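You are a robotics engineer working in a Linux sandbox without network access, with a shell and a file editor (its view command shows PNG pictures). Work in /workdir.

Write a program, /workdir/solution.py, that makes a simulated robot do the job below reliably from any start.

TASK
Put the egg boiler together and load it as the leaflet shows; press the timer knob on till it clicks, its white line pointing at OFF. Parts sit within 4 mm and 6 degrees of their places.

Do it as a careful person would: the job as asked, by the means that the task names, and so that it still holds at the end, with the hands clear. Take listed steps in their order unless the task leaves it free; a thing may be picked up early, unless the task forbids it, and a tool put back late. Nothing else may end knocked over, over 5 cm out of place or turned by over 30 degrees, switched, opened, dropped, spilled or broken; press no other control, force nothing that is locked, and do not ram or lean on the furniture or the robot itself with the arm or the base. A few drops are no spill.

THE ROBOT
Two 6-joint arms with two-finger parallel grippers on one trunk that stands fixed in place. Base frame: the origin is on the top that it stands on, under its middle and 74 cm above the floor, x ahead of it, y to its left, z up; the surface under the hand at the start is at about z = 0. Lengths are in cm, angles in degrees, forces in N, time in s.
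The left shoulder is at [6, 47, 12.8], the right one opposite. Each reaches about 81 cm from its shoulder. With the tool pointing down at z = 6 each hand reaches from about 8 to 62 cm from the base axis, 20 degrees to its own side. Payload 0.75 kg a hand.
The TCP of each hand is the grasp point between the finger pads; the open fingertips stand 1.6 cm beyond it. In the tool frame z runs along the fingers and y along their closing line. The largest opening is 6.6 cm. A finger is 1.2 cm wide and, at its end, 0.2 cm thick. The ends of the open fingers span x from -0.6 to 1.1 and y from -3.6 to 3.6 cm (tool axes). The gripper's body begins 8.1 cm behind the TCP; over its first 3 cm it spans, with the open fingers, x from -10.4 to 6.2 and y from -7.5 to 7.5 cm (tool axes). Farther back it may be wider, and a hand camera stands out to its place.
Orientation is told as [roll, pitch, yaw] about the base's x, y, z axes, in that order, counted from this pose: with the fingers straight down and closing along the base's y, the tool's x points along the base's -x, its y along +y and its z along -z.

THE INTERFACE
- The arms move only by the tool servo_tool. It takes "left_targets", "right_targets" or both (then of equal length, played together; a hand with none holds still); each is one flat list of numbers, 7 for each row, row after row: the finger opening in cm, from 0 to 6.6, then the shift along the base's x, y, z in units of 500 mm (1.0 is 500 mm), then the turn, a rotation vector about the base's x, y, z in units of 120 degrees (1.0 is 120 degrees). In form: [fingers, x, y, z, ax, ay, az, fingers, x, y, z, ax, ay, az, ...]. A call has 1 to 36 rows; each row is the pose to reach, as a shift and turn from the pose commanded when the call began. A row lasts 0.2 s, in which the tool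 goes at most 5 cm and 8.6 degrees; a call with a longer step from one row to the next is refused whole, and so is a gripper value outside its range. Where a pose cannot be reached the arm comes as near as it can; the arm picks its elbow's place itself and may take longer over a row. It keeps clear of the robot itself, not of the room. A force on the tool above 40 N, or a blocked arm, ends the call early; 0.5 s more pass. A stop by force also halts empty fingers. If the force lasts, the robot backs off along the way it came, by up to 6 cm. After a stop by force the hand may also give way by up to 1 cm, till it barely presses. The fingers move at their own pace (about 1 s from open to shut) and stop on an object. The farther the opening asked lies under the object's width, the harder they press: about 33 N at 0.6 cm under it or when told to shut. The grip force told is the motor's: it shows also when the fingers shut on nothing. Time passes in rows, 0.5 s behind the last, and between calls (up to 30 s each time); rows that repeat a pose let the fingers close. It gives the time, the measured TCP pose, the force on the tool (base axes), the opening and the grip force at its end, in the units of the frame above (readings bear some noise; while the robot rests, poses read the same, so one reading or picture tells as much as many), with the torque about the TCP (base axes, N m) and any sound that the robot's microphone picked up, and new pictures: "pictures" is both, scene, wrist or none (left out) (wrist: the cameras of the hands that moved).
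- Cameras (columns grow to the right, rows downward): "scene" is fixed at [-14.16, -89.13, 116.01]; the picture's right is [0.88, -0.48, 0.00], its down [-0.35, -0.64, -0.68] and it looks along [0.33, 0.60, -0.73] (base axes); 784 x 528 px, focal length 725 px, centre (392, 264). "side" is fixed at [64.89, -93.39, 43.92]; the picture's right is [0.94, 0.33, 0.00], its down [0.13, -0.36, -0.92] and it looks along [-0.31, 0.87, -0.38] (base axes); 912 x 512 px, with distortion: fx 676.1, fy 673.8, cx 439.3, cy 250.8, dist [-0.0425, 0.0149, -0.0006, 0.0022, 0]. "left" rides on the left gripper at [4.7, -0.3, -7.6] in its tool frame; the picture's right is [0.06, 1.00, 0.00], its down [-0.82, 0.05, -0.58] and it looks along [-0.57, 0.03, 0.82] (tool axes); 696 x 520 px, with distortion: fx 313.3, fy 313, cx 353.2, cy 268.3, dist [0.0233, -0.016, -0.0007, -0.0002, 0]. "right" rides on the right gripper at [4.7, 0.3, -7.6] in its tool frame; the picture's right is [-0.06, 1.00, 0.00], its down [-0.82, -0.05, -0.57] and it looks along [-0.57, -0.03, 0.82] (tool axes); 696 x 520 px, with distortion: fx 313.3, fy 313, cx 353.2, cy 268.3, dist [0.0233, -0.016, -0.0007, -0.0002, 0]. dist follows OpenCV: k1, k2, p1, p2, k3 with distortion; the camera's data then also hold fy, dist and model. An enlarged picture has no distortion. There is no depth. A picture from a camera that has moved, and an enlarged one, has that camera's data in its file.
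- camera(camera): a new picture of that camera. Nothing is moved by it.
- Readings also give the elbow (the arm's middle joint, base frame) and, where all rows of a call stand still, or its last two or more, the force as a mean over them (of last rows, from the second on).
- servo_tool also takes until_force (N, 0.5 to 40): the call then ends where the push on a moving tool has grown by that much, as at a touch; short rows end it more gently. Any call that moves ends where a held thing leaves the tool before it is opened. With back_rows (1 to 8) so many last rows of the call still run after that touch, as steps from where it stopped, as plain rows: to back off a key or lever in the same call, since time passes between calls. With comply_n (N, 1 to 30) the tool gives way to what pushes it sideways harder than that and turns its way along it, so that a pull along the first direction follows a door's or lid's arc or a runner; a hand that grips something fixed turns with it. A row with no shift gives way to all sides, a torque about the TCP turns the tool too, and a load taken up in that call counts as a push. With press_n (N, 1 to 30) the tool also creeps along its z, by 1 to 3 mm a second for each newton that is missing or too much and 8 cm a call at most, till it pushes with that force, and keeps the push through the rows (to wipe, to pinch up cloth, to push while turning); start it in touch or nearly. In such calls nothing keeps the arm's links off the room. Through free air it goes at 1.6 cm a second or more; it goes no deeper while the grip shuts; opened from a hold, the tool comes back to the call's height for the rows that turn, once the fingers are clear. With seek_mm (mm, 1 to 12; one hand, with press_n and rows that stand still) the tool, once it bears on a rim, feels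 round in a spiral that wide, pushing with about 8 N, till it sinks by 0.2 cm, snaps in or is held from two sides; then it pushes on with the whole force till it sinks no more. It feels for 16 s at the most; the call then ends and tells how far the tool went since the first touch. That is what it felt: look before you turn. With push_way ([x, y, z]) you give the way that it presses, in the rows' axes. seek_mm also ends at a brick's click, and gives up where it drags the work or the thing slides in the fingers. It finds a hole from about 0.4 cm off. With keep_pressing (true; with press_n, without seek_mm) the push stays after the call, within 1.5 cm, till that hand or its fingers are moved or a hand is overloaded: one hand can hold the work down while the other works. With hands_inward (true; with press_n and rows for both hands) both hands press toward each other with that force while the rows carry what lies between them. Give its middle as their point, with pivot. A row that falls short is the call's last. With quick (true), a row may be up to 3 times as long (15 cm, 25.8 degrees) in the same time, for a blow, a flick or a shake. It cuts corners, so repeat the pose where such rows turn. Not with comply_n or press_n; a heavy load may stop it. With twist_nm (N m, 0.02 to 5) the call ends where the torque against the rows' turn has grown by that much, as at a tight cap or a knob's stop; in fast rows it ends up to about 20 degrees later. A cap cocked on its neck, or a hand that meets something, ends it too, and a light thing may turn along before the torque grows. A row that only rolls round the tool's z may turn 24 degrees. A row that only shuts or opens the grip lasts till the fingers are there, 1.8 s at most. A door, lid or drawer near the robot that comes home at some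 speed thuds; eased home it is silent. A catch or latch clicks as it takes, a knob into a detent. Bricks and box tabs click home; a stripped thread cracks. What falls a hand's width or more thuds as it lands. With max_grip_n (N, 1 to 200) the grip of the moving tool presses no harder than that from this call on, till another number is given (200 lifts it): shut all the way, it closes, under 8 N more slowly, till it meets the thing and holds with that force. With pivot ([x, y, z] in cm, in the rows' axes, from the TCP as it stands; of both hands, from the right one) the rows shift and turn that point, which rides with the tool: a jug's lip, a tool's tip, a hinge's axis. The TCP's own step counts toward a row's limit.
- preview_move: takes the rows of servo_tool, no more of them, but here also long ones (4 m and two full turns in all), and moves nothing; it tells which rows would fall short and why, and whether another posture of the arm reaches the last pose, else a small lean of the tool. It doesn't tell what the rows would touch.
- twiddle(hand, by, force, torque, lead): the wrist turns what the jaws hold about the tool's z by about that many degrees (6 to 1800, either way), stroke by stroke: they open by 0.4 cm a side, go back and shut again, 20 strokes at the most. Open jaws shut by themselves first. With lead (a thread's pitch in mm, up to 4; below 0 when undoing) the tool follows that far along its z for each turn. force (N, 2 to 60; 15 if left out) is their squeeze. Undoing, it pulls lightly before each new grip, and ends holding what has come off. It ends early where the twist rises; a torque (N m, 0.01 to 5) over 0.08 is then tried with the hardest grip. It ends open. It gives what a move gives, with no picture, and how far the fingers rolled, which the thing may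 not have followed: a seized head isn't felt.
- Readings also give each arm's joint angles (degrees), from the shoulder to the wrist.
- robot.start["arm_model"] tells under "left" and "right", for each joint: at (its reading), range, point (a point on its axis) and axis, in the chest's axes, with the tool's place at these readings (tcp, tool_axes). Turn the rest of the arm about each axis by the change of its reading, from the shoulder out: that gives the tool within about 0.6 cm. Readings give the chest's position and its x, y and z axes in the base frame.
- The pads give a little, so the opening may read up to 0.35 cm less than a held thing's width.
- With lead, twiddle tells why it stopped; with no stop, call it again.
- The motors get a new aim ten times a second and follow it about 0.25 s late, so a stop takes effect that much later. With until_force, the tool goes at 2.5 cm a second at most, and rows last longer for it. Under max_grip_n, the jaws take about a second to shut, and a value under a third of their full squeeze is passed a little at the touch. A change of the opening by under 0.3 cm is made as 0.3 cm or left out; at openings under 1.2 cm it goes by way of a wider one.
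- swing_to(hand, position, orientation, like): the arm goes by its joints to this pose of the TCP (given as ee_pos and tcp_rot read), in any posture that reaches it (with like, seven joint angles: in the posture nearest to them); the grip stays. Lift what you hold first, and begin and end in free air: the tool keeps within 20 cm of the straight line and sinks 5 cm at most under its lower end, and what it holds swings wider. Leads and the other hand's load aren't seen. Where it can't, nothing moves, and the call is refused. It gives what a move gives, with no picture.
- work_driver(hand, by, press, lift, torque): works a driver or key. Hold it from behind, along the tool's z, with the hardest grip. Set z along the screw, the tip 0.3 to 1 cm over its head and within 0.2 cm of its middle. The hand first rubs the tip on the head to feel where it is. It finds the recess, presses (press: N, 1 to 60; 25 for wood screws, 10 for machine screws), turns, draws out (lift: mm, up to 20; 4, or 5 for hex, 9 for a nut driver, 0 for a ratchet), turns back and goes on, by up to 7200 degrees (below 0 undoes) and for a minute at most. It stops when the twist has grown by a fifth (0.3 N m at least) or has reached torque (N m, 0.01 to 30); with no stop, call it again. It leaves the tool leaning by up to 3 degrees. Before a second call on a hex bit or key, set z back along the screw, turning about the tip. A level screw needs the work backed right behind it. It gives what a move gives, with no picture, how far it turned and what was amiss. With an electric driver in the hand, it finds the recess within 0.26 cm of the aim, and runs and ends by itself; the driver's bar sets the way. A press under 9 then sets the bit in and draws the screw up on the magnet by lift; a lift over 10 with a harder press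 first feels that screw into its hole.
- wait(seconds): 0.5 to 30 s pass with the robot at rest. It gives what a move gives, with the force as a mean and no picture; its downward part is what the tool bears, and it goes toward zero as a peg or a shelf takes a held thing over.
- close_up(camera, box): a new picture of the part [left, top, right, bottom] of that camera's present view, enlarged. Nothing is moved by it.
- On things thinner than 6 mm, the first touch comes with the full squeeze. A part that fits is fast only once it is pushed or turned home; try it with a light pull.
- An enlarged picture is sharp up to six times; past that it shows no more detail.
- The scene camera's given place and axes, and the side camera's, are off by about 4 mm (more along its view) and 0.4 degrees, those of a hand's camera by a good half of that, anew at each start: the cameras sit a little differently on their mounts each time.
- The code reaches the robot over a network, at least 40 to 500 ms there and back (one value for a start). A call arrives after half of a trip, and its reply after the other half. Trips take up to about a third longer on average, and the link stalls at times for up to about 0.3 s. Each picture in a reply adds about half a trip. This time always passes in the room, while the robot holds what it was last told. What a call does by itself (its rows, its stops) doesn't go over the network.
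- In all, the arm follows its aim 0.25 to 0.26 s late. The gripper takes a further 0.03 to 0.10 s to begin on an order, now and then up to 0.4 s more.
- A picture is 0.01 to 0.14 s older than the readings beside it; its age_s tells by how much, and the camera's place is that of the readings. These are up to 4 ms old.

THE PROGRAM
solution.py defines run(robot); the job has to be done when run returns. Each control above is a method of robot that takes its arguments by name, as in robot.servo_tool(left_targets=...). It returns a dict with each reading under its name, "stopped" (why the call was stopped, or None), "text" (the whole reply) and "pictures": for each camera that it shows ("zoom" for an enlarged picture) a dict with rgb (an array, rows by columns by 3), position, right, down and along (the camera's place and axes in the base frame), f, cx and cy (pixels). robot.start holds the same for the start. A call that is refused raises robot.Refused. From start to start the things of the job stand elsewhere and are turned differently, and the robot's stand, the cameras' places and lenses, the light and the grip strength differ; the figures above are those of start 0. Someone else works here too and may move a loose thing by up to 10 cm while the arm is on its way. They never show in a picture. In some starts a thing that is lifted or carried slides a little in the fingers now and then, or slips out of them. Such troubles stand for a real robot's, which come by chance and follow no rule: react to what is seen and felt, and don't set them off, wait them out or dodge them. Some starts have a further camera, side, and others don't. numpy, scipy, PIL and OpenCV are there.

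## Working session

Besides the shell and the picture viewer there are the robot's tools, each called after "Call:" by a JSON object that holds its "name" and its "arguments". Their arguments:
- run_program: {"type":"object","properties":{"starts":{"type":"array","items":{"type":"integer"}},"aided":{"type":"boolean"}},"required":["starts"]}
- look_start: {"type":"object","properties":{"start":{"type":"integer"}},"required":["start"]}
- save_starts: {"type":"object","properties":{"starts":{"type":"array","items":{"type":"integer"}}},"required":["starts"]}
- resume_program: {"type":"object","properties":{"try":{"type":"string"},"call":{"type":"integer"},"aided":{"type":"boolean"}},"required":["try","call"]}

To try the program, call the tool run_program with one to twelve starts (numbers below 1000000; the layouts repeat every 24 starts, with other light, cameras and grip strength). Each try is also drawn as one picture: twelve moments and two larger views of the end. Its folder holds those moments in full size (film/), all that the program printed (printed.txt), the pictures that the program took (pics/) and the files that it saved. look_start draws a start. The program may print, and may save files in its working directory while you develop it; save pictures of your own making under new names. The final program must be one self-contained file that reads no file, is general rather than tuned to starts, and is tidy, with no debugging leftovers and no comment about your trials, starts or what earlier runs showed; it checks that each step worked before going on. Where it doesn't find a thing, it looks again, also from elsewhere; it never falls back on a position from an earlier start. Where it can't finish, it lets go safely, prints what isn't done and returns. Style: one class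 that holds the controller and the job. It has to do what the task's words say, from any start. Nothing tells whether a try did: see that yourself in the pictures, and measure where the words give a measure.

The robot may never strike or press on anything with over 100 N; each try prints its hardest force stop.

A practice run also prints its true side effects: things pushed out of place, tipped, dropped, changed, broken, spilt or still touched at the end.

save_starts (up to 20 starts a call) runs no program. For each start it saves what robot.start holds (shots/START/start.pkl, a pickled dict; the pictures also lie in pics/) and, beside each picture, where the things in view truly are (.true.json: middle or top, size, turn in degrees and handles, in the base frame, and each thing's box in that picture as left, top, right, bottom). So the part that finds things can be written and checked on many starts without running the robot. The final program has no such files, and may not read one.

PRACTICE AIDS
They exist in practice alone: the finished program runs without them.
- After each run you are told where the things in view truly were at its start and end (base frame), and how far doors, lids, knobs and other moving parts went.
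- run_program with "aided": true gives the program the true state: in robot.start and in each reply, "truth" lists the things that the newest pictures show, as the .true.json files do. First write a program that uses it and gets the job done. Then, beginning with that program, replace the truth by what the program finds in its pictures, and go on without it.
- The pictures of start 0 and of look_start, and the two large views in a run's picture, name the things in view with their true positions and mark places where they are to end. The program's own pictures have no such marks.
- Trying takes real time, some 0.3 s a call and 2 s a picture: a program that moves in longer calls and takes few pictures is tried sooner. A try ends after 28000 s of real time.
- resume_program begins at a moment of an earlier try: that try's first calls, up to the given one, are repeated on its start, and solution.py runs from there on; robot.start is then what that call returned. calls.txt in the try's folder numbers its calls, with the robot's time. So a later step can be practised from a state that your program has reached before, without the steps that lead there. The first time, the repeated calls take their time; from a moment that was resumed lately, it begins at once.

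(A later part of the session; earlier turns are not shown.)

Call:
{"name": "run_program", "arguments": {"starts": [23,17,1,7,10,0,2,4,6,9,11,13], "aided": true}}

```text
start 23: the program ran to its end; ended at 1063 s after 587 calls; force stops 0; side effects: none; picture: runs/022_start23/film.png
truly, at the start (base frame, cm): egg boiler base middle [38.6, 1.2, 3.9], turned 92.0 degrees; water dish middle [27.5, -38.0, 1.6], turned -90.0 degrees; red egg rack middle [29.3, 19.5, 3.4], turned -90.0 degrees; white egg middle [19.0, 37.2, 2.9], turned 107.0 degrees; white egg middle [31.9, 40.4, 4.3], turned -90.0 degrees; white egg middle [15.1, 15.3, 2.9], turned 40.0 degrees; white egg middle [38.8, 29.0, 2.9], turned -88.0 degrees; steam ring middle [56.2, 33.9, 4.0], turned 178.0 degrees; white cup rack middle [26.8, -19.6, 3.1], turned 92.0 degrees; poaching cup middle [43.5, 21.0, 2.2], turned -90.0 degrees; poaching cup middle [50.0, 15.5, 2.2], turned -90.0 degrees; boiler lid middle [54.9, -36.9, 4.9], turned 52.0 degrees; timer knob middle [50.0, -11.8, 1.7], turned 118.0 degrees; green drying board middle [37.5, 28.0, 1.2], turned -90.0 degrees; green drying board middle [37.5, -28.0, 0.4], turned -90.0 degrees; egg boiler leaflet middle [66.5, -1.6, 13.3], turned -88.0 degrees
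truly, at the end (base frame, cm): egg boiler base middle [38.6, 1.2, 3.9], turned 92.0 degrees; water dish middle [36.0, 1.1, 4.8], turned -104.0 degrees; red egg rack middle [36.1, 1.3, 9.6], turned -89.0 degrees; white egg middle [32.9, 4.3, 9.2], turned 98.0 degrees; white egg middle [39.1, 4.5, 9.2], turned -18.0 degrees; white egg middle [33.0, -1.9, 9.2], turned 43.0 degrees; white egg middle [39.3, -1.8, 9.2], turned -29.0 degrees; steam ring middle [36.0, 1.2, 10.4], turned 110.0 degrees; white cup rack middle [36.1, 1.2, 15.3], turned 91.0 degrees; poaching cup middle [36.0, 5.3, 13.6], turned 9.0 degrees; poaching cup middle [36.2, -3.0, 13.6], turned -120.0 degrees; boiler lid middle [36.1, 1.2, 17.2], turned 102.0 degrees; timer knob middle [46.8, 1.5, 3.9], turned 91.0 degrees; red napkin middle [30.8, -57.2, 2.1], its own corners [[31.3, -55.2, 0.1], [40.4, -59.6, 0.2], [37.1, -49.0, 0.1], [20.7, -53.4, 0.1]], 33% lying open; green drying board middle [37.5, 28.0, 1.2], turned -90.0 degrees; green drying board middle [37.5, -28.0, 0.4], turned -90.0 degrees
32 TRUE [ 0.    0.09 17.2 ] tilt 0 yaw 10.0
[586 z223] travel left [26.01 43.01 27.81] q [-11. -18.  96.  -4.  99.  -1.] miss [-0.12  0.02 -0.23] 5.2s cpu 0.0
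[587 z223] travel right [ 26.01 -42.99  27.81] q [ 10. -18.  96.  -2. 104.  -4.] miss [ 0.17  0.38 -0.87] 3.9s cpu 0.0
The egg boiler is put together and loaded.
offsets {'left': array([-0.26,  0.1 , -0.25,  3.94,  1.72,  0.34]), 'right': array([ 0.09,  0.05, -0.37,  2.26, -2.71,  3.31])}
real 1677 s {'servo_tool': 1037, 'close_up': 320}

start 17: the program ran to its end; ended at 902 s after 600 calls; force stops 1, the hardest at 40 N; side effects: none; picture: runs/022_start17/film.png
truly, at the start (base frame, cm): egg boiler base middle [35.8, -0.2, 3.9], turned 83.0 degrees; water dish middle [27.5, -38.0, 1.6], turned -90.0 degrees; red egg rack middle [29.3, 19.5, 3.4], turned -90.0 degrees; white egg middle [15.1, 35.3, 2.2], turned -83.0 degrees; white egg middle [31.9, 40.4, 4.3], turned -90.0 degrees; white egg middle [17.6, 28.8, 2.9], turned -29.0 degrees; white egg middle [31.9, 33.6, 4.3], turned -90.0 degrees; steam ring middle [48.4, 41.0, 4.1], turned -118.0 degrees; white cup rack middle [29.3, -19.8, 3.1], turned -90.0 degrees; poaching cup middle [40.8, 20.0, 2.2], turned 174.0 degrees; poaching cup middle [50.0, 15.5, 2.2], turned -90.0 degrees; boiler lid middle [50.7, -32.1, 5.0], turned -170.0 degrees; timer knob middle [51.0, -19.4, 1.7], turned -82.0 degrees; green drying board middle [37.5, 28.0, 1.2], turned -90.0 degrees; green drying board middle [37.5, -28.0, 0.4], turned -90.0 degrees; egg boiler leaflet middle [66.6, 1.4, 13.3], turned -89.0 degrees
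truly, at the end (base frame, cm): egg boiler base middle [35.7, -0.4, 3.9], turned 83.0 degrees; water dish middle [33.3, 0.0, 4.8], turned -47.0 degrees; red egg rack middle [33.1, -0.1, 9.6], turned -97.0 degrees; white egg middle [35.8, -3.5, 9.2], turned -38.0 degrees; white egg middle [30.5, 3.4, 9.1], turned -127.0 degrees; white egg middle [36.6, 2.6, 9.2], turned -47.0 degrees; white egg middle [29.7, -2.8, 9.1], turned -67.0 degrees; steam ring middle [33.3, -0.1, 10.4], turned -167.0 degrees; white cup rack middle [33.4, -0.1, 15.3], turned -97.0 degrees; poaching cup middle [32.8, -4.3, 13.6], turned 146.0 degrees; poaching cup middle [33.9, 3.9, 13.6], turned -127.0 degrees; boiler lid middle [33.3, -0.2, 17.2], turned -129.0 degrees; timer knob middle [43.9, -1.4, 3.9], turned 81.0 degrees; red napkin middle [30.8, -57.2, 2.1], its own corners [[31.3, -55.2, 0.1], [40.4, -59.6, 0.2], [37.1, -49.0, 0.1], [20.7, -53.4, 0.1]], 33% lying open; green drying board middle [37.5, 28.0, 1.2], turned -90.0 degrees; green drying board middle [37.5, -28.0, 0.4], turned -90.0 degrees
eft [26.   43.   27.79] q [-12. -17.  96.   0. 101.   4.] miss [ 0.15  0.32 -0.19] 4.3s cpu 0.0
[600 z234] FOLLOW True ['stops so far: 1, the hardest at 40 N']
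[600 z234] travel right [ 26.   -43.    27.79] q [ 13. -19.  97.  -2.  98.  -3.] miss [ 0.48 -0.   -0.6 ] 3.5s cpu 0.0
The egg boiler is put together and loaded.
offsets {'left': array([-0.05, -0.08,  0.08, -0.33,  0.43, -5.52]), 'right': array([-1.1 ,  0.21, -0.54,  1.93,  2.51,  3.26])}
real 1551 s {'servo_tool': 946, 'close_up': 246}

start 1: the program ran to its end; ended at 784 s after 515 calls; force stops 0; side effects: none; picture: runs/022_start1/film.png
truly, at the start (base frame, cm): egg boiler base middle [37.0, 0.0, 3.9], turned -90.0 degrees; water dish middle [27.8, -35.3, 1.6], turned 160.0 degrees; red egg rack middle [30.6, 19.9, 3.4], turned -94.0 degrees; white egg middle [18.9, 42.4, 2.9], turned -30.0 degrees; white egg middle [31.9, 40.4, 4.3], turned -90.0 degrees; white egg middle [17.6, 16.5, 2.9], turned -104.0 degrees; white egg middle [31.9, 33.6, 4.3], turned -90.0 degrees; steam ring middle [51.5, 41.7, 4.0], turned -95.0 degrees; white cup rack middle [29.3, -19.8, 3.1], turned -90.0 degrees; poaching cup middle [43.5, 21.0, 2.2], turned -90.0 degrees; poaching cup middle [50.0, 15.5, 2.2], turned -90.0 degrees; boiler lid middle [51.2, -31.7, 5.0], turned 97.0 degrees; timer knob middle [51.3, 3.4, 0.9], turned 2.0 degrees; red napkin middle [30.8, -57.2, 2.1], its own corners [[31.3, -55.2, 0.1], [40.4, -59.6, 0.2], [37.1, -49.0, 0.1], [20.7, -53.4, 0.1]], 33% lying open; green drying board middle [37.5, -28.0, 0.4], turned -90.0 degrees; green drying board middle [37.5, 28.0, 1.2], turned -90.0 degrees
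truly, at the end (base frame, cm): egg boiler base middle [37.0, 0.0, 3.9], turned -90.0 degrees; water dish middle [39.5, 0.0, 4.8], turned -81.0 degrees; red egg rack middle [39.6, 0.0, 9.6], turned -91.0 degrees; white egg middle [36.6, 3.2, 9.2], turned 140.0 degrees; white egg middle [42.8, 3.1, 9.2], turned 174.0 degrees; white egg middle [42.6, -3.1, 9.1], turned -121.0 degrees; white egg middle [36.4, -3.0, 9.2], turned 113.0 degrees; steam ring middle [39.6, 0.0, 10.4], turned -126.0 degrees; white cup rack middle [39.6, 0.0, 15.3], turned -91.0 degrees; poaching cup middle [39.7, 4.1, 13.6], turned -109.0 degrees; poaching cup middle [39.5, -4.1, 13.6], turned -64.0 degrees; boiler lid middle [39.7, -0.1, 17.2], turned 127.0 degrees; timer knob middle [28.7, 0.0, 3.9], turned -90.0 degrees; red napkin middle [30.8, -57.2, 2.1], its own corners [[31.3, -55.2, 0.1], [40.4, -59.6, 0.2], [37.1, -49.0, 0.1], [20.7, -53.4, 0.1]], 33% lying open; green drying board middle [37.5, 28.0, 1.2], turned -90.0 degrees; green drying board middle [37.5, -28.0, 0.4], turned -90.0 degrees
0.42 TRUE [-0.2  0.1 17.2] tilt 0 yaw -143.0
[514 z208] travel left [25.99 43.   27.8 ] q [-11. -18.  96.  -2. 100.   2.] miss [ 0.25 -0.08 -0.61] 4.1s cpu 0.0
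[515 z208] travel right [ 25.99 -43.    27.8 ] q [ 12. -19.  97.  -1. 101.  -1.] miss [ 0.55 -0.15 -0.41] 3.4s cpu 0.0
The egg boiler is put together and loaded.
offsets {'left': array([-0.14, -0.02,  0.19,  2.  ,  0.6 , -1.08]), 'right': array([-0.1 , -0.05, -0.57,  1.58, -0.41,  1.47])}
real 1370 s {'servo_tool': 839, 'close_up': 222}

start 7: the program ran to its end; ended at 699 s after 493 calls; force stops 0; side effects: none; picture: runs/022_start7/film.png
truly, at the start (base frame, cm): egg boiler base middle [40.3, 5.0, 3.9], turned -87.0 degrees; water dish middle [27.4, -31.3, 1.6], turned 17.0 degrees; red egg rack middle [29.3, 24.5, 3.4], turned -90.0 degrees; white egg middle [25.1, 45.4, 4.3], turned -90.0 degrees; white egg middle [31.9, 45.4, 4.3], turned -90.0 degrees; white egg middle [25.1, 38.6, 4.3], turned -90.0 degrees; white egg middle [31.9, 38.6, 4.3], turned -90.0 degrees; steam ring middle [55.2, 41.6, 4.1], turned 35.0 degrees; white cup rack middle [27.1, -14.7, 3.1], turned -88.0 degrees; poaching cup middle [43.5, 26.0, 2.2], turned -90.0 degrees; poaching cup middle [50.4, 22.9, 2.2], turned 92.0 degrees; boiler lid middle [43.2, -30.0, 5.0], turned -88.0 degrees; timer knob middle [40.0, -9.5, 1.7], turned -63.0 degrees; red napkin middle [30.8, -52.2, 2.1], its own corners [[31.3, -50.2, 0.1], [40.4, -54.6, 0.2], [37.1, -44.0, 0.1], [20.7, -48.4, 0.1]], 33% lying open; green drying board middle [35.5, -22.7, 0.4], turned -88.0 degrees; green drying board middle [37.5, 33.0, 1.2], turned -90.0 degrees
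truly, at the end (base frame, cm): egg boiler base middle [40.2, 4.8, 3.9], turned -86.0 degrees; water dish middle [42.7, 5.1, 4.8], turned 8.0 degrees; red egg rack middle [42.8, 4.9, 9.6], turned -86.0 degrees; white egg middle [39.5, 7.7, 9.2], turned -156.0 degrees; white egg middle [45.7, 8.2, 9.2], turned -175.0 degrees; white egg middle [39.9, 1.5, 9.1], turned 124.0 degrees; white egg middle [46.1, 2.0, 9.2], turned -178.0 degrees; steam ring middle [42.8, 5.0, 10.4], turned 30.0 degrees; white cup rack middle [42.8, 5.1, 15.3], turned -86.0 degrees; poaching cup middle [42.4, 9.2, 13.6], turned -107.0 degrees; poaching cup middle [43.1, 1.0, 13.6], turned 66.0 degrees; boiler lid middle [42.9, 5.0, 17.2], turned -97.0 degrees; timer knob middle [32.0, 4.3, 3.9], turned -85.0 degrees; red napkin middle [30.8, -52.2, 2.1], its own corners [[31.3, -50.2, 0.1], [40.4, -54.6, 0.2], [37.1, -44.0, 0.1], [20.7, -48.4, 0.1]], 33% lying open; green drying board middle [37.5, 33.0, 1.2], turned -90.0 degrees; green drying board middle [35.5, -22.7, 0.4], turned -88.0 degrees
29 TRUE [-0.21 -0.01 17.2 ] tilt 0 yaw -11.0
[492 z196] travel left [26.   43.01 27.81] q [-11. -19.  96.  -2. 101.   1.] miss [ 0.24  0.11 -0.78] 3.9s cpu 0.0
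[493 z196] travel right [ 26.   -42.99  27.81] q [ 12. -19.  97.   1.  99.  -1.] miss [ 0.51 -0.07 -0.67] 3.6s cpu 0.0
The egg boiler is put together and loaded.
offsets {'left': array([-0.96,  0.16, -0.08,  2.34,  0.17, -0.67]), 'right': array([-0.19,  0.22, -0.59, -0.37,  2.26,  0.67])}
real 1236 s {'servo_tool': 742, 'close_up': 213}

start 10: the program ran to its end; ended at 1014 s after 527 calls; force stops 1, the hardest at 48 N; side effects: none; picture: runs/022_start10/film.png
truly, at the start (base frame, cm): egg boiler base middle [38.9, -1.9, 3.9], turned -91.0 degrees; water dish middle [26.5, -38.5, 1.6], turned -90.0 degrees; red egg rack middle [29.1, 19.6, 3.4], turned -91.0 degrees; white egg middle [18.8, 44.6, 2.0], turned -110.0 degrees; white egg middle [34.2, 48.4, 2.2], turned -154.0 degrees; white egg middle [25.1, 33.7, 4.3], turned -91.0 degrees; white egg middle [31.9, 33.6, 4.3], turned -91.0 degrees; steam ring middle [50.9, 43.7, 3.9], turned 77.0 degrees; white cup rack middle [28.4, -20.3, 3.1], turned -90.0 degrees; poaching cup middle [43.3, 20.9, 2.2], turned -91.0 degrees; poaching cup middle [49.8, 15.3, 2.2], turned -91.0 degrees; boiler lid middle [53.6, -34.9, 5.0], turned 100.0 degrees; timer knob middle [39.9, -15.5, 1.7], turned -107.0 degrees; red napkin middle [30.8, -57.2, 2.1], its own corners [[31.3, -55.2, 0.1], [40.4, -59.6, 0.2], [37.1, -49.0, 0.1], [20.7, -53.4, 0.1]], 33% lying open; green drying board middle [36.6, -28.5, 0.4], turned -90.0 degrees; green drying board middle [37.4, 28.0, 1.2], turned -91.0 degrees
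truly, at the end (base frame, cm): egg boiler base middle [38.9, -1.9, 3.9], turned -90.0 degrees; water dish middle [41.4, -1.9, 4.8], turned -110.0 degrees; red egg rack middle [41.4, -1.9, 9.6], turned -89.0 degrees; white egg middle [38.3, -5.0, 9.2], turned 70.0 degrees; white egg middle [44.6, -4.9, 9.2], turned 128.0 degrees; white egg middle [38.2, 1.2, 9.2], turned -111.0 degrees; white egg middle [44.5, 1.3, 9.2], turned -180.0 degrees; steam ring middle [41.5, -1.9, 10.4], turned 48.0 degrees; white cup rack middle [41.5, -1.8, 15.3], turned -94.0 degrees; poaching cup middle [41.8, 2.4, 13.6], turned -117.0 degrees; poaching cup middle [41.2, -5.8, 13.6], turned -103.0 degrees; boiler lid middle [41.5, -1.9, 17.2], turned 139.0 degrees; timer knob middle [30.6, -1.8, 3.9], turned -89.0 degrees; red napkin middle [30.8, -57.2, 2.1], its own corners [[31.3, -55.2, 0.1], [40.4, -59.6, 0.2], [37.1, -49.0, 0.1], [20.7, -53.4, 0.1]], 33% lying open; green drying board middle [37.4, 28.0, 1.2], turned -91.0 degrees; green drying board middle [36.6, -28.5, 0.4], turned -90.0 degrees
ft [25.99 42.98 27.79] q [-13. -19.  96.   1. 100.  -1.] miss [ 0.21  0.26 -0.36] 5.7s cpu 0.0
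[527 z201] FOLLOW True ['stops so far: 1, the hardest at 48 N']
[527 z201] travel right [ 25.99 -43.02  27.79] q [ 13. -19.  97.  -3. 102.   2.] miss [ 0.57 -0.11 -0.47] 3.7s cpu 0.0
The egg boiler is put together and loaded.
offsets {'left': array([ 1.16,  0.09, -0.06, -1.44,  0.64,  1.1 ]), 'right': array([-0.93,  0.05,  0.01,  3.12, -1.23, -1.6 ])}
real 1651 s {'servo_tool': 1039, 'close_up': 325}

start 0: the program ran to its end; ended at 867 s after 551 calls; force stops 0; side effects: none; picture: runs/022_start0/film.png
truly, at the start (base frame, cm): egg boiler base middle [37.0, 0.0, 3.9], turned -90.0 degrees; water dish middle [26.2, -39.7, 1.6], turned 11.0 degrees; red egg rack middle [29.3, 19.5, 3.4], turned -90.0 degrees; white egg middle [19.3, 47.0, 2.1], turned -174.0 degrees; white egg middle [31.9, 40.4, 4.3], turned -90.0 degrees; white egg middle [17.3, 30.6, 2.2], turned 89.0 degrees; white egg middle [31.9, 33.6, 4.3], turned -90.0 degrees; steam ring middle [50.9, 42.9, 4.0], turned -137.0 degrees; white cup rack middle [27.4, -19.5, 3.1], turned -90.0 degrees; poaching cup middle [43.5, 21.0, 2.2], turned -90.0 degrees; poaching cup middle [45.2, 13.2, 2.2], turned 102.0 degrees; boiler lid middle [50.6, -36.0, 5.0], turned 55.0 degrees; timer knob middle [40.7, -12.2, 1.7], turned -37.0 degrees; green drying board middle [37.5, 28.0, 1.2], turned -90.0 degrees; green drying board middle [35.7, -27.7, 0.4], turned -90.0 degrees; egg boiler leaflet middle [66.6, -1.6, 13.3], turned -90.0 degrees
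truly, at the end (base frame, cm): egg boiler base middle [36.8, -0.1, 3.9], turned -89.0 degrees; water dish middle [39.4, 0.0, 4.8], turned 92.0 degrees; red egg rack middle [39.5, 0.0, 9.6], turned -89.0 degrees; white egg middle [36.4, -3.1, 9.2], turned 74.0 degrees; white egg middle [36.3, 3.1, 9.2], turned 123.0 degrees; white egg middle [42.6, -3.1, 9.2], turned 167.0 degrees; white egg middle [42.6, 3.1, 9.2], turned -107.0 degrees; steam ring middle [39.4, 0.0, 10.4], turned -165.0 degrees; white cup rack middle [39.5, 0.1, 15.3], turned -88.0 degrees; poaching cup middle [39.4, 4.3, 13.6], turned -69.0 degrees; poaching cup middle [39.6, -4.0, 13.6], turned 93.0 degrees; boiler lid middle [39.5, -0.1, 17.2], turned 87.0 degrees; timer knob middle [28.6, -0.3, 4.0], turned -90.0 degrees; red napkin middle [30.8, -57.2, 2.1], its own corners [[31.3, -55.2, 0.1], [40.4, -59.6, 0.2], [37.1, -49.0, 0.1], [20.7, -53.4, 0.1]], 33% lying open; green drying board middle [37.5, 28.0, 1.2], turned -90.0 degrees; green drying board middle [35.7, -27.7, 0.4], turned -90.0 degrees
fit 0.31 TRUE [-0.2   0.05 17.2 ] tilt 0 yaw 176.0
[550 z216] travel left [26.  43.  27.8] q [-12. -18.  96.   1. 101.   2.] miss [ 0.13 -0.1  -0.69] 4.1s cpu 0.0
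[551 z216] travel right [ 26.  -43.   27.8] q [ 12. -19.  96.  -3. 102.   4.] miss [ 0.5   0.13 -0.67] 3.4s cpu 0.0
The egg boiler is put together and loaded.
offsets {'left': array([ 0.57, -0.04, -0.04, -0.67,  0.14, -1.45]), 'right': array([-0.95, -0.39,  0.2 ,  2.57, -0.53, -4.25])}
real 1485 s {'servo_tool': 882, 'close_up': 234}

start 2: the program ran to its end; ended at 734 s after 488 calls; force stops 0; side effects: none; picture: runs/022_start2/film.png
truly, at the start (base frame, cm): egg boiler base middle [38.2, -0.1, 3.9], turned -86.0 degrees; water dish middle [25.1, -37.8, 1.6], turned -94.0 degrees; red egg rack middle [29.3, 19.5, 3.4], turned -90.0 degrees; white egg middle [16.5, 28.8, 2.2], turned 78.0 degrees; white egg middle [31.9, 40.4, 4.3], turned -90.0 degrees; white egg middle [17.8, 22.6, 2.9], turned -64.0 degrees; white egg middle [31.9, 33.6, 4.3], turned -90.0 degrees; steam ring middle [52.6, 35.2, 4.2], turned -91.0 degrees; white cup rack middle [28.3, -19.8, 3.1], turned -94.0 degrees; poaching cup middle [43.5, 21.0, 2.2], turned -90.0 degrees; poaching cup middle [50.0, 15.5, 2.2], turned -90.0 degrees; boiler lid middle [49.8, -37.5, 5.0], turned 176.0 degrees; timer knob middle [39.0, -21.9, 1.7], turned -44.0 degrees; green drying board middle [37.5, 28.0, 1.2], turned -90.0 degrees; green drying board middle [35.8, -28.6, 0.4], turned -94.0 degrees; egg boiler leaflet middle [67.5, 0.6, 13.3], turned -91.0 degrees
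truly, at the end (base frame, cm): egg boiler base middle [38.2, -0.1, 3.9], turned -86.0 degrees; water dish middle [40.8, 0.1, 4.8], turned -121.0 degrees; red egg rack middle [40.7, -0.1, 9.6], turned -87.0 degrees; white egg middle [44.0, -3.0, 9.2], turned 22.0 degrees; white egg middle [37.5, 2.8, 9.2], turned -96.0 degrees; white egg middle [37.8, -3.4, 9.1], turned 123.0 degrees; white egg middle [43.6, 3.2, 9.1], turned -117.0 degrees; steam ring middle [40.8, 0.0, 10.4], turned -105.0 degrees; white cup rack middle [40.7, 0.1, 15.3], turned -85.0 degrees; poaching cup middle [40.3, 4.1, 13.6], turned -129.0 degrees; poaching cup middle [41.0, -4.0, 13.6], turned -107.0 degrees; boiler lid middle [40.7, 0.0, 17.2], turned -161.0 degrees; timer knob middle [30.0, -0.7, 3.9], turned -86.0 degrees; red napkin middle [30.8, -57.1, 2.1], its own corners [[31.3, -55.2, 0.1], [40.4, -59.5, 0.2], [37.2, -49.0, 0.1], [20.7, -53.4, 0.1]], 33% lying open; green drying board middle [37.5, 28.0, 1.2], turned -90.0 degrees; green drying board middle [35.8, -28.6, 0.4], turned -94.0 degrees
fit 0.28 TRUE [-0.    0.07 17.2 ] tilt 0 yaw -75.0
[487 z186] travel left [26.  43.  27.8] q [-13. -19.  96.   3.  99.   1.] miss [ 0.43 -0.02 -0.43] 4.4s cpu 0.0
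[488 z186] travel right [ 26.  -43.   27.8] q [ 11. -19.  95.  -2. 101.  -0.] miss [ 0.67  0.48 -1.36] 3.6s cpu 0.0
The egg boiler is put together and loaded.
offsets {'left': array([ 1.15, -0.22,  0.13, -2.76,  1.55, -1.11]), 'right': array([-0.99, -0.12, -0.13,  2.1 ,  1.73, -0.7 ])}
real 1285 s {'servo_tool': 774, 'close_up': 222}

start 4: the program ran to its end; ended at 938 s after 528 calls; force stops 0; side effects: none; picture: runs/022_start4/film.png
truly, at the start (base frame, cm): egg boiler base middle [35.1, -0.9, 3.9], turned -89.0 degrees; water dish middle [25.1, -38.0, 1.6], turned -13.0 degrees; red egg rack middle [28.9, 19.0, 3.4], turned -91.0 degrees; white egg middle [25.0, 40.0, 4.3], turned -91.0 degrees; white egg middle [31.8, 39.9, 4.3], turned -91.0 degrees; white egg middle [16.3, 33.8, 2.3], turned -22.0 degrees; white egg middle [31.7, 33.1, 4.3], turned -91.0 degrees; steam ring middle [50.4, 37.9, 4.1], turned -18.0 degrees; white cup rack middle [28.8, -19.8, 3.1], turned -89.0 degrees; poaching cup middle [43.1, 20.3, 2.2], turned -91.0 degrees; poaching cup middle [49.5, 14.7, 2.2], turned -91.0 degrees; boiler lid middle [52.5, -38.9, 4.8], turned -174.0 degrees; timer knob middle [52.3, -17.9, 1.7], turned -176.0 degrees; green drying board middle [37.2, 27.4, 1.2], turned -91.0 degrees; green drying board middle [37.0, -27.9, 0.4], turned -89.0 degrees; egg boiler leaflet middle [66.7, -4.5, 13.3], turned -88.0 degrees
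truly, at the end (base frame, cm): egg boiler base middle [35.2, -0.8, 3.9], turned -90.0 degrees; water dish middle [37.7, -0.8, 4.8], turned -4.0 degrees; red egg rack middle [37.7, -0.8, 9.6], turned -91.0 degrees; white egg middle [34.6, 2.4, 9.1], turned -121.0 degrees; white egg middle [40.9, 2.2, 9.2], turned 88.0 degrees; white egg middle [40.7, -3.9, 9.2], turned 139.0 degrees; white egg middle [34.5, -3.8, 9.1], turned 119.0 degrees; steam ring middle [37.7, -0.7, 10.4], turned -48.0 degrees; white cup rack middle [37.7, -0.8, 15.3], turned -90.0 degrees; poaching cup middle [37.8, 3.4, 13.6], turned -111.0 degrees; poaching cup middle [37.7, -4.8, 13.6], turned -112.0 degrees; boiler lid middle [37.6, -0.7, 17.2], turned -113.0 degrees; timer knob middle [26.9, -0.8, 3.9], turned -90.0 degrees; red napkin middle [30.8, -57.2, 2.1], its own corners [[31.3, -55.2, 0.1], [40.4, -59.6, 0.2], [37.1, -49.0, 0.1], [20.7, -53.4, 0.1]], 33% lying open; green drying board middle [37.0, -27.9, 0.4], turned -89.0 degrees; green drying board middle [37.2, 27.4, 1.2], turned -91.0 degrees
 0.41 TRUE [ 0.1 -0.1 17.2] tilt 0 yaw -23.0
[527 z201] travel left [26.01 42.99 27.79] q [-10. -19.  96.  -5. 101.  -1.] miss [ 0.42  0.02 -0.85] 5.1s cpu 0.0
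[528 z201] travel right [ 26.01 -43.01  27.79] q [  9. -19.  96.   4. 101.  -2.] miss [ 0.34  0.29 -0.48] 3.6s cpu 0.0
The egg boiler is put together and loaded.
offsets {'left': array([-1.87,  0.53, -0.33,  4.77,  0.39,  0.42]), 'right': array([ 1.56,  0.31,  0.01, -3.94, -0.04,  0.9 ])}
real 1470 s {'servo_tool': 884, 'close_up': 284}

start 6: the program ran to its end; ended at 671 s after 452 calls; force stops 1, the hardest at 40 N; side effects: none; picture: runs/022_start6/film.png
truly, at the start (base frame, cm): egg boiler base middle [39.2, 4.6, 3.9], turned -87.0 degrees; water dish middle [26.5, -32.4, 1.6], turned -90.0 degrees; red egg rack middle [29.3, 24.5, 3.4], turned -90.0 degrees; white egg middle [17.2, 34.3, 2.2], turned 55.0 degrees; white egg middle [31.9, 45.4, 4.3], turned -90.0 degrees; white egg middle [17.3, 24.5, 2.9], turned -172.0 degrees; white egg middle [31.9, 38.6, 4.3], turned -90.0 degrees; steam ring middle [52.2, 46.9, 3.9], turned -63.0 degrees; white cup rack middle [28.5, -14.3, 3.1], turned -90.0 degrees; poaching cup middle [41.9, 26.5, 2.2], turned 114.0 degrees; poaching cup middle [50.0, 20.5, 2.2], turned -90.0 degrees; boiler lid middle [52.2, -35.6, 4.8], turned 52.0 degrees; timer knob middle [47.0, -15.4, 1.7], turned 105.0 degrees; red napkin middle [30.8, -52.2, 2.1], its own corners [[31.3, -50.2, 0.1], [40.4, -54.6, 0.2], [37.1, -44.0, 0.1], [20.7, -48.4, 0.1]], 33% lying open; green drying board middle [36.6, -22.5, 0.4], turned -90.0 degrees; green drying board middle [37.5, 33.0, 1.2], turned -90.0 degrees
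truly, at the end (base frame, cm): egg boiler base middle [39.2, 4.8, 3.9], turned -87.0 degrees; water dish middle [41.8, 4.9, 4.8], turned -48.0 degrees; red egg rack middle [41.8, 5.0, 9.6], turned -86.0 degrees; white egg middle [45.1, 2.2, 9.2], turned 117.0 degrees; white egg middle [38.5, 7.9, 9.1], turned -146.0 degrees; white egg middle [39.0, 1.9, 9.2], turned -113.0 degrees; white egg middle [44.7, 8.3, 9.2], turned -140.0 degrees; steam ring middle [41.8, 4.9, 10.4], turned -93.0 degrees; white cup rack middle [41.8, 4.5, 15.9], turned -87.0 degrees; poaching cup middle [41.6, 8.4, 13.8], turned 86.0 degrees; poaching cup middle [42.0, 0.3, 14.6], turned -112.0 degrees; boiler lid middle [41.9, 4.8, 17.2], turned 55.0 degrees; timer knob middle [31.0, 4.4, 3.9], turned -89.0 degrees; red napkin middle [30.8, -52.2, 2.1], its own corners [[31.3, -50.2, 0.1], [40.4, -54.6, 0.2], [37.1, -44.0, 0.1], [20.7, -48.4, 0.1]], 33% lying open; green drying board middle [37.5, 33.0, 1.2], turned -90.0 degrees; green drying board middle [36.6, -22.5, 0.4], turned -90.0 degrees
eft [26.   42.99 27.79] q [-12. -18.  97.   0. 101.  -0.] miss [ 0.27  0.34 -0.28] 3.9s cpu 0.0
[452 z185] FOLLOW True ['stops so far: 1, the hardest at 40 N']
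[452 z185] travel right [ 26.   -43.01  27.79] q [ 11. -18.  96.   2. 100.   2.] miss [ 0.3   0.12 -0.45] 3.5s cpu 0.0
The egg boiler is put together and loaded.
offsets {'left': array([-0.19,  0.07, -0.3 , -0.38, -0.15, -0.45]), 'right': array([ 0.22, -0.2 ,  0.02, -1.54,  0.95, -1.96])}
real 1240 s {'servo_tool': 779, 'close_up': 197}

start 9: the program ran to its end; ended at 692 s after 473 calls; force stops 0; side effects: none; picture: runs/022_start9/film.png
truly, at the start (base frame, cm): egg boiler base middle [37.4, -5.0, 3.9], turned -93.0 degrees; water dish middle [25.4, -43.0, 1.6], turned -88.0 degrees; red egg rack middle [29.3, 14.5, 3.4], turned -90.0 degrees; white egg middle [16.7, 32.4, 2.9], turned 3.0 degrees; white egg middle [33.2, 43.8, 2.2], turned 172.0 degrees; white egg middle [25.1, 28.6, 4.3], turned -90.0 degrees; white egg middle [31.9, 28.6, 4.3], turned -90.0 degrees; steam ring middle [49.9, 29.8, 4.2], turned 3.0 degrees; white cup rack middle [26.6, -24.8, 3.1], turned -88.0 degrees; poaching cup middle [40.9, 10.5, 2.2], turned 91.0 degrees; poaching cup middle [50.0, 10.5, 2.2], turned -90.0 degrees; boiler lid middle [44.9, -37.9, 5.0], turned 173.0 degrees; timer knob middle [40.0, -22.2, 1.7], turned -4.0 degrees; green drying board middle [37.5, 23.0, 1.2], turned -90.0 degrees; green drying board middle [35.0, -32.7, 0.4], turned -88.0 degrees; egg boiler leaflet middle [66.9, -7.2, 13.3], turned -88.0 degrees
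truly, at the end (base frame, cm): egg boiler base middle [37.4, -5.0, 3.9], turned -93.0 degrees; water dish middle [40.0, -5.2, 4.8], turned -44.0 degrees; red egg rack middle [40.0, -5.3, 9.6], turned -93.0 degrees; white egg middle [37.0, -2.0, 9.1], turned -123.0 degrees; white egg middle [42.9, -8.5, 9.2], turned -19.0 degrees; white egg middle [43.2, -2.3, 9.2], turned -4.0 degrees; white egg middle [36.7, -8.2, 9.2], turned 138.0 degrees; steam ring middle [39.9, -5.0, 10.4], turned -48.0 degrees; white cup rack middle [39.9, -4.9, 15.3], turned -93.0 degrees; poaching cup middle [39.7, -9.0, 13.6], turned 107.0 degrees; poaching cup middle [40.1, -0.8, 13.6], turned -103.0 degrees; boiler lid middle [40.0, -5.0, 17.2], turned -150.0 degrees; timer knob middle [29.1, -4.5, 4.0], turned -91.0 degrees; green drying board middle [35.0, -32.7, 0.4], turned -88.0 degrees; red napkin middle [30.8, -62.2, 2.1], its own corners [[31.3, -60.2, 0.1], [40.4, -64.6, 0.2], [37.1, -54.0, 0.1], [20.7, -58.4, 0.1]], 33% lying open; green drying board middle [37.5, 23.0, 1.2], turned -90.0 degrees
43 TRUE [-0.1  -0.14 17.2 ] tilt 0 yaw -57.0
[472 z187] travel left [26.01 42.99 27.8 ] q [-10. -19.  97.  -3. 103.  -2.] miss [ 0.14 -0.01 -0.6 ] 4.2s cpu 0.0
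[473 z187] travel right [ 26.01 -43.01  27.8 ] q [ 12. -19.  96.   1. 102.   0.] miss [ 0.26  0.1  -0.88] 3.2s cpu 0.0
The egg boiler is put together and loaded.
offsets {'left': array([-1.37,  0.66, -1.08,  3.05, -2.21,  1.84]), 'right': array([-0.33,  0.24, -0.62, -0.79,  0.11,  0.34])}
real 1228 s {'servo_tool': 786, 'close_up': 204}

start 11: the program ran to its end; ended at 621 s after 405 calls; force stops 0; side effects: none; picture: runs/022_start11/film.png
truly, at the start (base frame, cm): egg boiler base middle [37.0, 0.0, 3.9], turned -90.0 degrees; water dish middle [29.2, -34.6, 1.6], turned 110.0 degrees; red egg rack middle [29.2, 19.6, 3.4], turned -89.0 degrees; white egg middle [24.6, 40.4, 4.3], turned -89.0 degrees; white egg middle [32.1, 50.0, 2.2], turned 4.0 degrees; white egg middle [18.6, 32.3, 2.9], turned -134.0 degrees; white egg middle [31.5, 33.7, 4.3], turned -89.0 degrees; steam ring middle [51.5, 39.9, 4.0], turned -102.0 degrees; white cup rack middle [26.8, -17.8, 3.1], turned 5.0 degrees; poaching cup middle [43.3, 21.4, 2.2], turned -89.0 degrees; poaching cup middle [46.2, 13.9, 2.2], turned -95.0 degrees; boiler lid middle [52.4, -41.5, 4.8], turned -31.0 degrees; timer knob middle [49.4, -21.7, 1.7], turned 111.0 degrees; green drying board middle [37.2, 28.2, 1.2], turned -89.0 degrees; green drying board middle [37.5, -28.0, 0.4], turned -90.0 degrees; egg boiler leaflet middle [66.3, 1.8, 13.3], turned -88.0 degrees
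truly, at the end (base frame, cm): egg boiler base middle [37.0, 0.0, 3.9], turned -90.0 degrees; water dish middle [39.5, 0.0, 4.8], turned -170.0 degrees; red egg rack middle [39.6, -0.1, 9.6], turned -89.0 degrees; white egg middle [36.4, 3.0, 9.1], turned -119.0 degrees; white egg middle [42.7, -3.2, 9.2], turned 164.0 degrees; white egg middle [42.6, 3.1, 9.2], turned 179.0 degrees; white egg middle [36.5, -3.2, 9.1], turned -59.0 degrees; steam ring middle [39.6, 0.0, 10.4], turned -122.0 degrees; white cup rack middle [39.5, 0.1, 15.3], turned 89.0 degrees; poaching cup middle [39.5, 4.2, 13.6], turned -109.0 degrees; poaching cup middle [39.5, -4.0, 13.6], turned -107.0 degrees; boiler lid middle [39.7, 0.0, 17.2], turned 21.0 degrees; timer knob middle [28.7, 0.0, 3.9], turned -89.0 degrees; red napkin middle [30.8, -57.2, 2.1], its own corners [[31.3, -55.2, 0.1], [40.4, -59.6, 0.2], [37.1, -49.0, 0.1], [20.7, -53.4, 0.1]], 33% lying open; green drying board middle [37.2, 28.2, 1.2], turned -89.0 degrees; green drying board middle [37.5, -28.0, 0.4], turned -90.0 degrees
 0.36 TRUE [-0.2  0.  17.2] tilt 0 yaw 111.0
[404 z167] travel left [26.   42.99 27.8 ] q [-13. -18.  96.   4. 101.  -1.] miss [ 0.22  0.02 -0.52] 4.5s cpu 0.0
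[405 z167] travel right [ 26.   -43.01  27.8 ] q [ 13. -18.  96.  -3. 101.   1.] miss [ 0.41 -0.09 -0.66] 3.6s cpu 0.0
The egg boiler is put together and loaded.
offsets {'left': array([ 1.44, -0.02,  0.11, -3.73, -0.45,  1.4 ]), 'right': array([-1.12, -0.45, -0.17,  2.56, -0.04, -0.22])}
real 1044 s {'servo_tool': 598, 'close_up': 195}

start 13: the program ran to its end; ended at 970 s after 570 calls; force stops 0; side effects: none; picture: runs/022_start13/film.png
truly, at the start (base frame, cm): egg boiler base middle [37.3, 0.7, 3.9], turned -92.0 degrees; water dish middle [26.8, -35.1, 1.6], turned 8.0 degrees; red egg rack middle [29.3, 19.5, 3.4], turned -90.0 degrees; white egg middle [25.1, 40.4, 4.3], turned -90.0 degrees; white egg middle [29.6, 49.5, 2.3], turned -6.0 degrees; white egg middle [16.2, 33.1, 2.9], turned 165.0 degrees; white egg middle [31.9, 33.6, 4.3], turned -90.0 degrees; steam ring middle [54.8, 36.4, 4.1], turned -1.0 degrees; white cup rack middle [26.6, -18.3, 3.1], turned -90.0 degrees; poaching cup middle [41.6, 17.8, 2.2], turned 111.0 degrees; poaching cup middle [50.0, 15.5, 2.2], turned -90.0 degrees; boiler lid middle [50.5, -38.6, 4.8], turned 84.0 degrees; timer knob middle [37.1, -13.4, 1.7], turned 15.0 degrees; red napkin middle [30.8, -57.2, 2.1], its own corners [[31.3, -55.2, 0.1], [40.4, -59.6, 0.2], [37.1, -49.0, 0.1], [20.7, -53.4, 0.1]], 33% lying open; green drying board middle [34.8, -26.5, 0.4], turned -90.0 degrees; green drying board middle [37.5, 28.0, 1.2], turned -90.0 degrees
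truly, at the end (base frame, cm): egg boiler base middle [37.2, 0.8, 3.9], turned -93.0 degrees; water dish middle [39.8, 0.7, 4.8], turned 118.0 degrees; red egg rack middle [39.8, 0.6, 9.6], turned -95.0 degrees; white egg middle [37.0, 4.0, 9.1], turned -65.0 degrees; white egg middle [42.6, -2.7, 9.2], turned 74.0 degrees; white egg middle [43.2, 3.5, 9.1], turned -95.0 degrees; white egg middle [36.4, -2.2, 9.2], turned 110.0 degrees; steam ring middle [39.8, 0.7, 10.4], turned -15.0 degrees; white cup rack middle [39.8, 0.8, 15.3], turned -94.0 degrees; poaching cup middle [39.5, -3.4, 13.6], turned 87.0 degrees; poaching cup middle [40.0, 4.9, 13.6], turned -124.0 degrees; boiler lid middle [39.9, 0.6, 17.2], turned 132.0 degrees; timer knob middle [29.0, 1.2, 3.9], turned -92.0 degrees; red napkin middle [30.8, -57.2, 2.1], its own corners [[31.3, -55.2, 0.1], [40.4, -59.6, 0.2], [37.1, -49.0, 0.1], [20.7, -53.4, 0.1]], 33% lying open; green drying board middle [37.5, 28.0, 1.2], turned -90.0 degrees; green drying board middle [34.8, -26.5, 0.4], turned -90.0 degrees
3 TRUE [-0.21  0.06 17.2 ] tilt 0 yaw -135.0
[569 z216] travel left [26.01 43.   27.8 ] q [-12. -19.  96.  -0.  99.   2.] miss [ 0.5   0.21 -0.5 ] 4.4s cpu 0.0
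[570 z216] travel right [ 26.01 -43.    27.8 ] q [ 12. -18.  96.  -3.  99.   3.] miss [ 0.23  0.25 -0.31] 3.7s cpu 0.0
The egg boiler is put together and loaded.
offsets {'left': array([ 0.05,  0.1 , -0.17,  0.52,  2.61, -2.95]), 'right': array([-1.13, -0.27,  0.19,  2.9 ,  2.14, -3.03])}
real 1591 s {'servo_tool': 978, 'close_up': 247}
```

```bash
cd /workdir && wc -l core.py dev.py && cat solution.py && ls runs | tail -15
```

```text
 1303 core.py
  127 dev.py
 1430 total
import sys
sys.path.insert(0,"/workdir")
import dev
def run(robot): dev.go(robot)
019_start10
020_start10
021_start0
022_start0
022_start1
022_start10
022_start11
022_start13
022_start17
022_start2
022_start23
022_start4
022_start6
022_start7
022_start9
```

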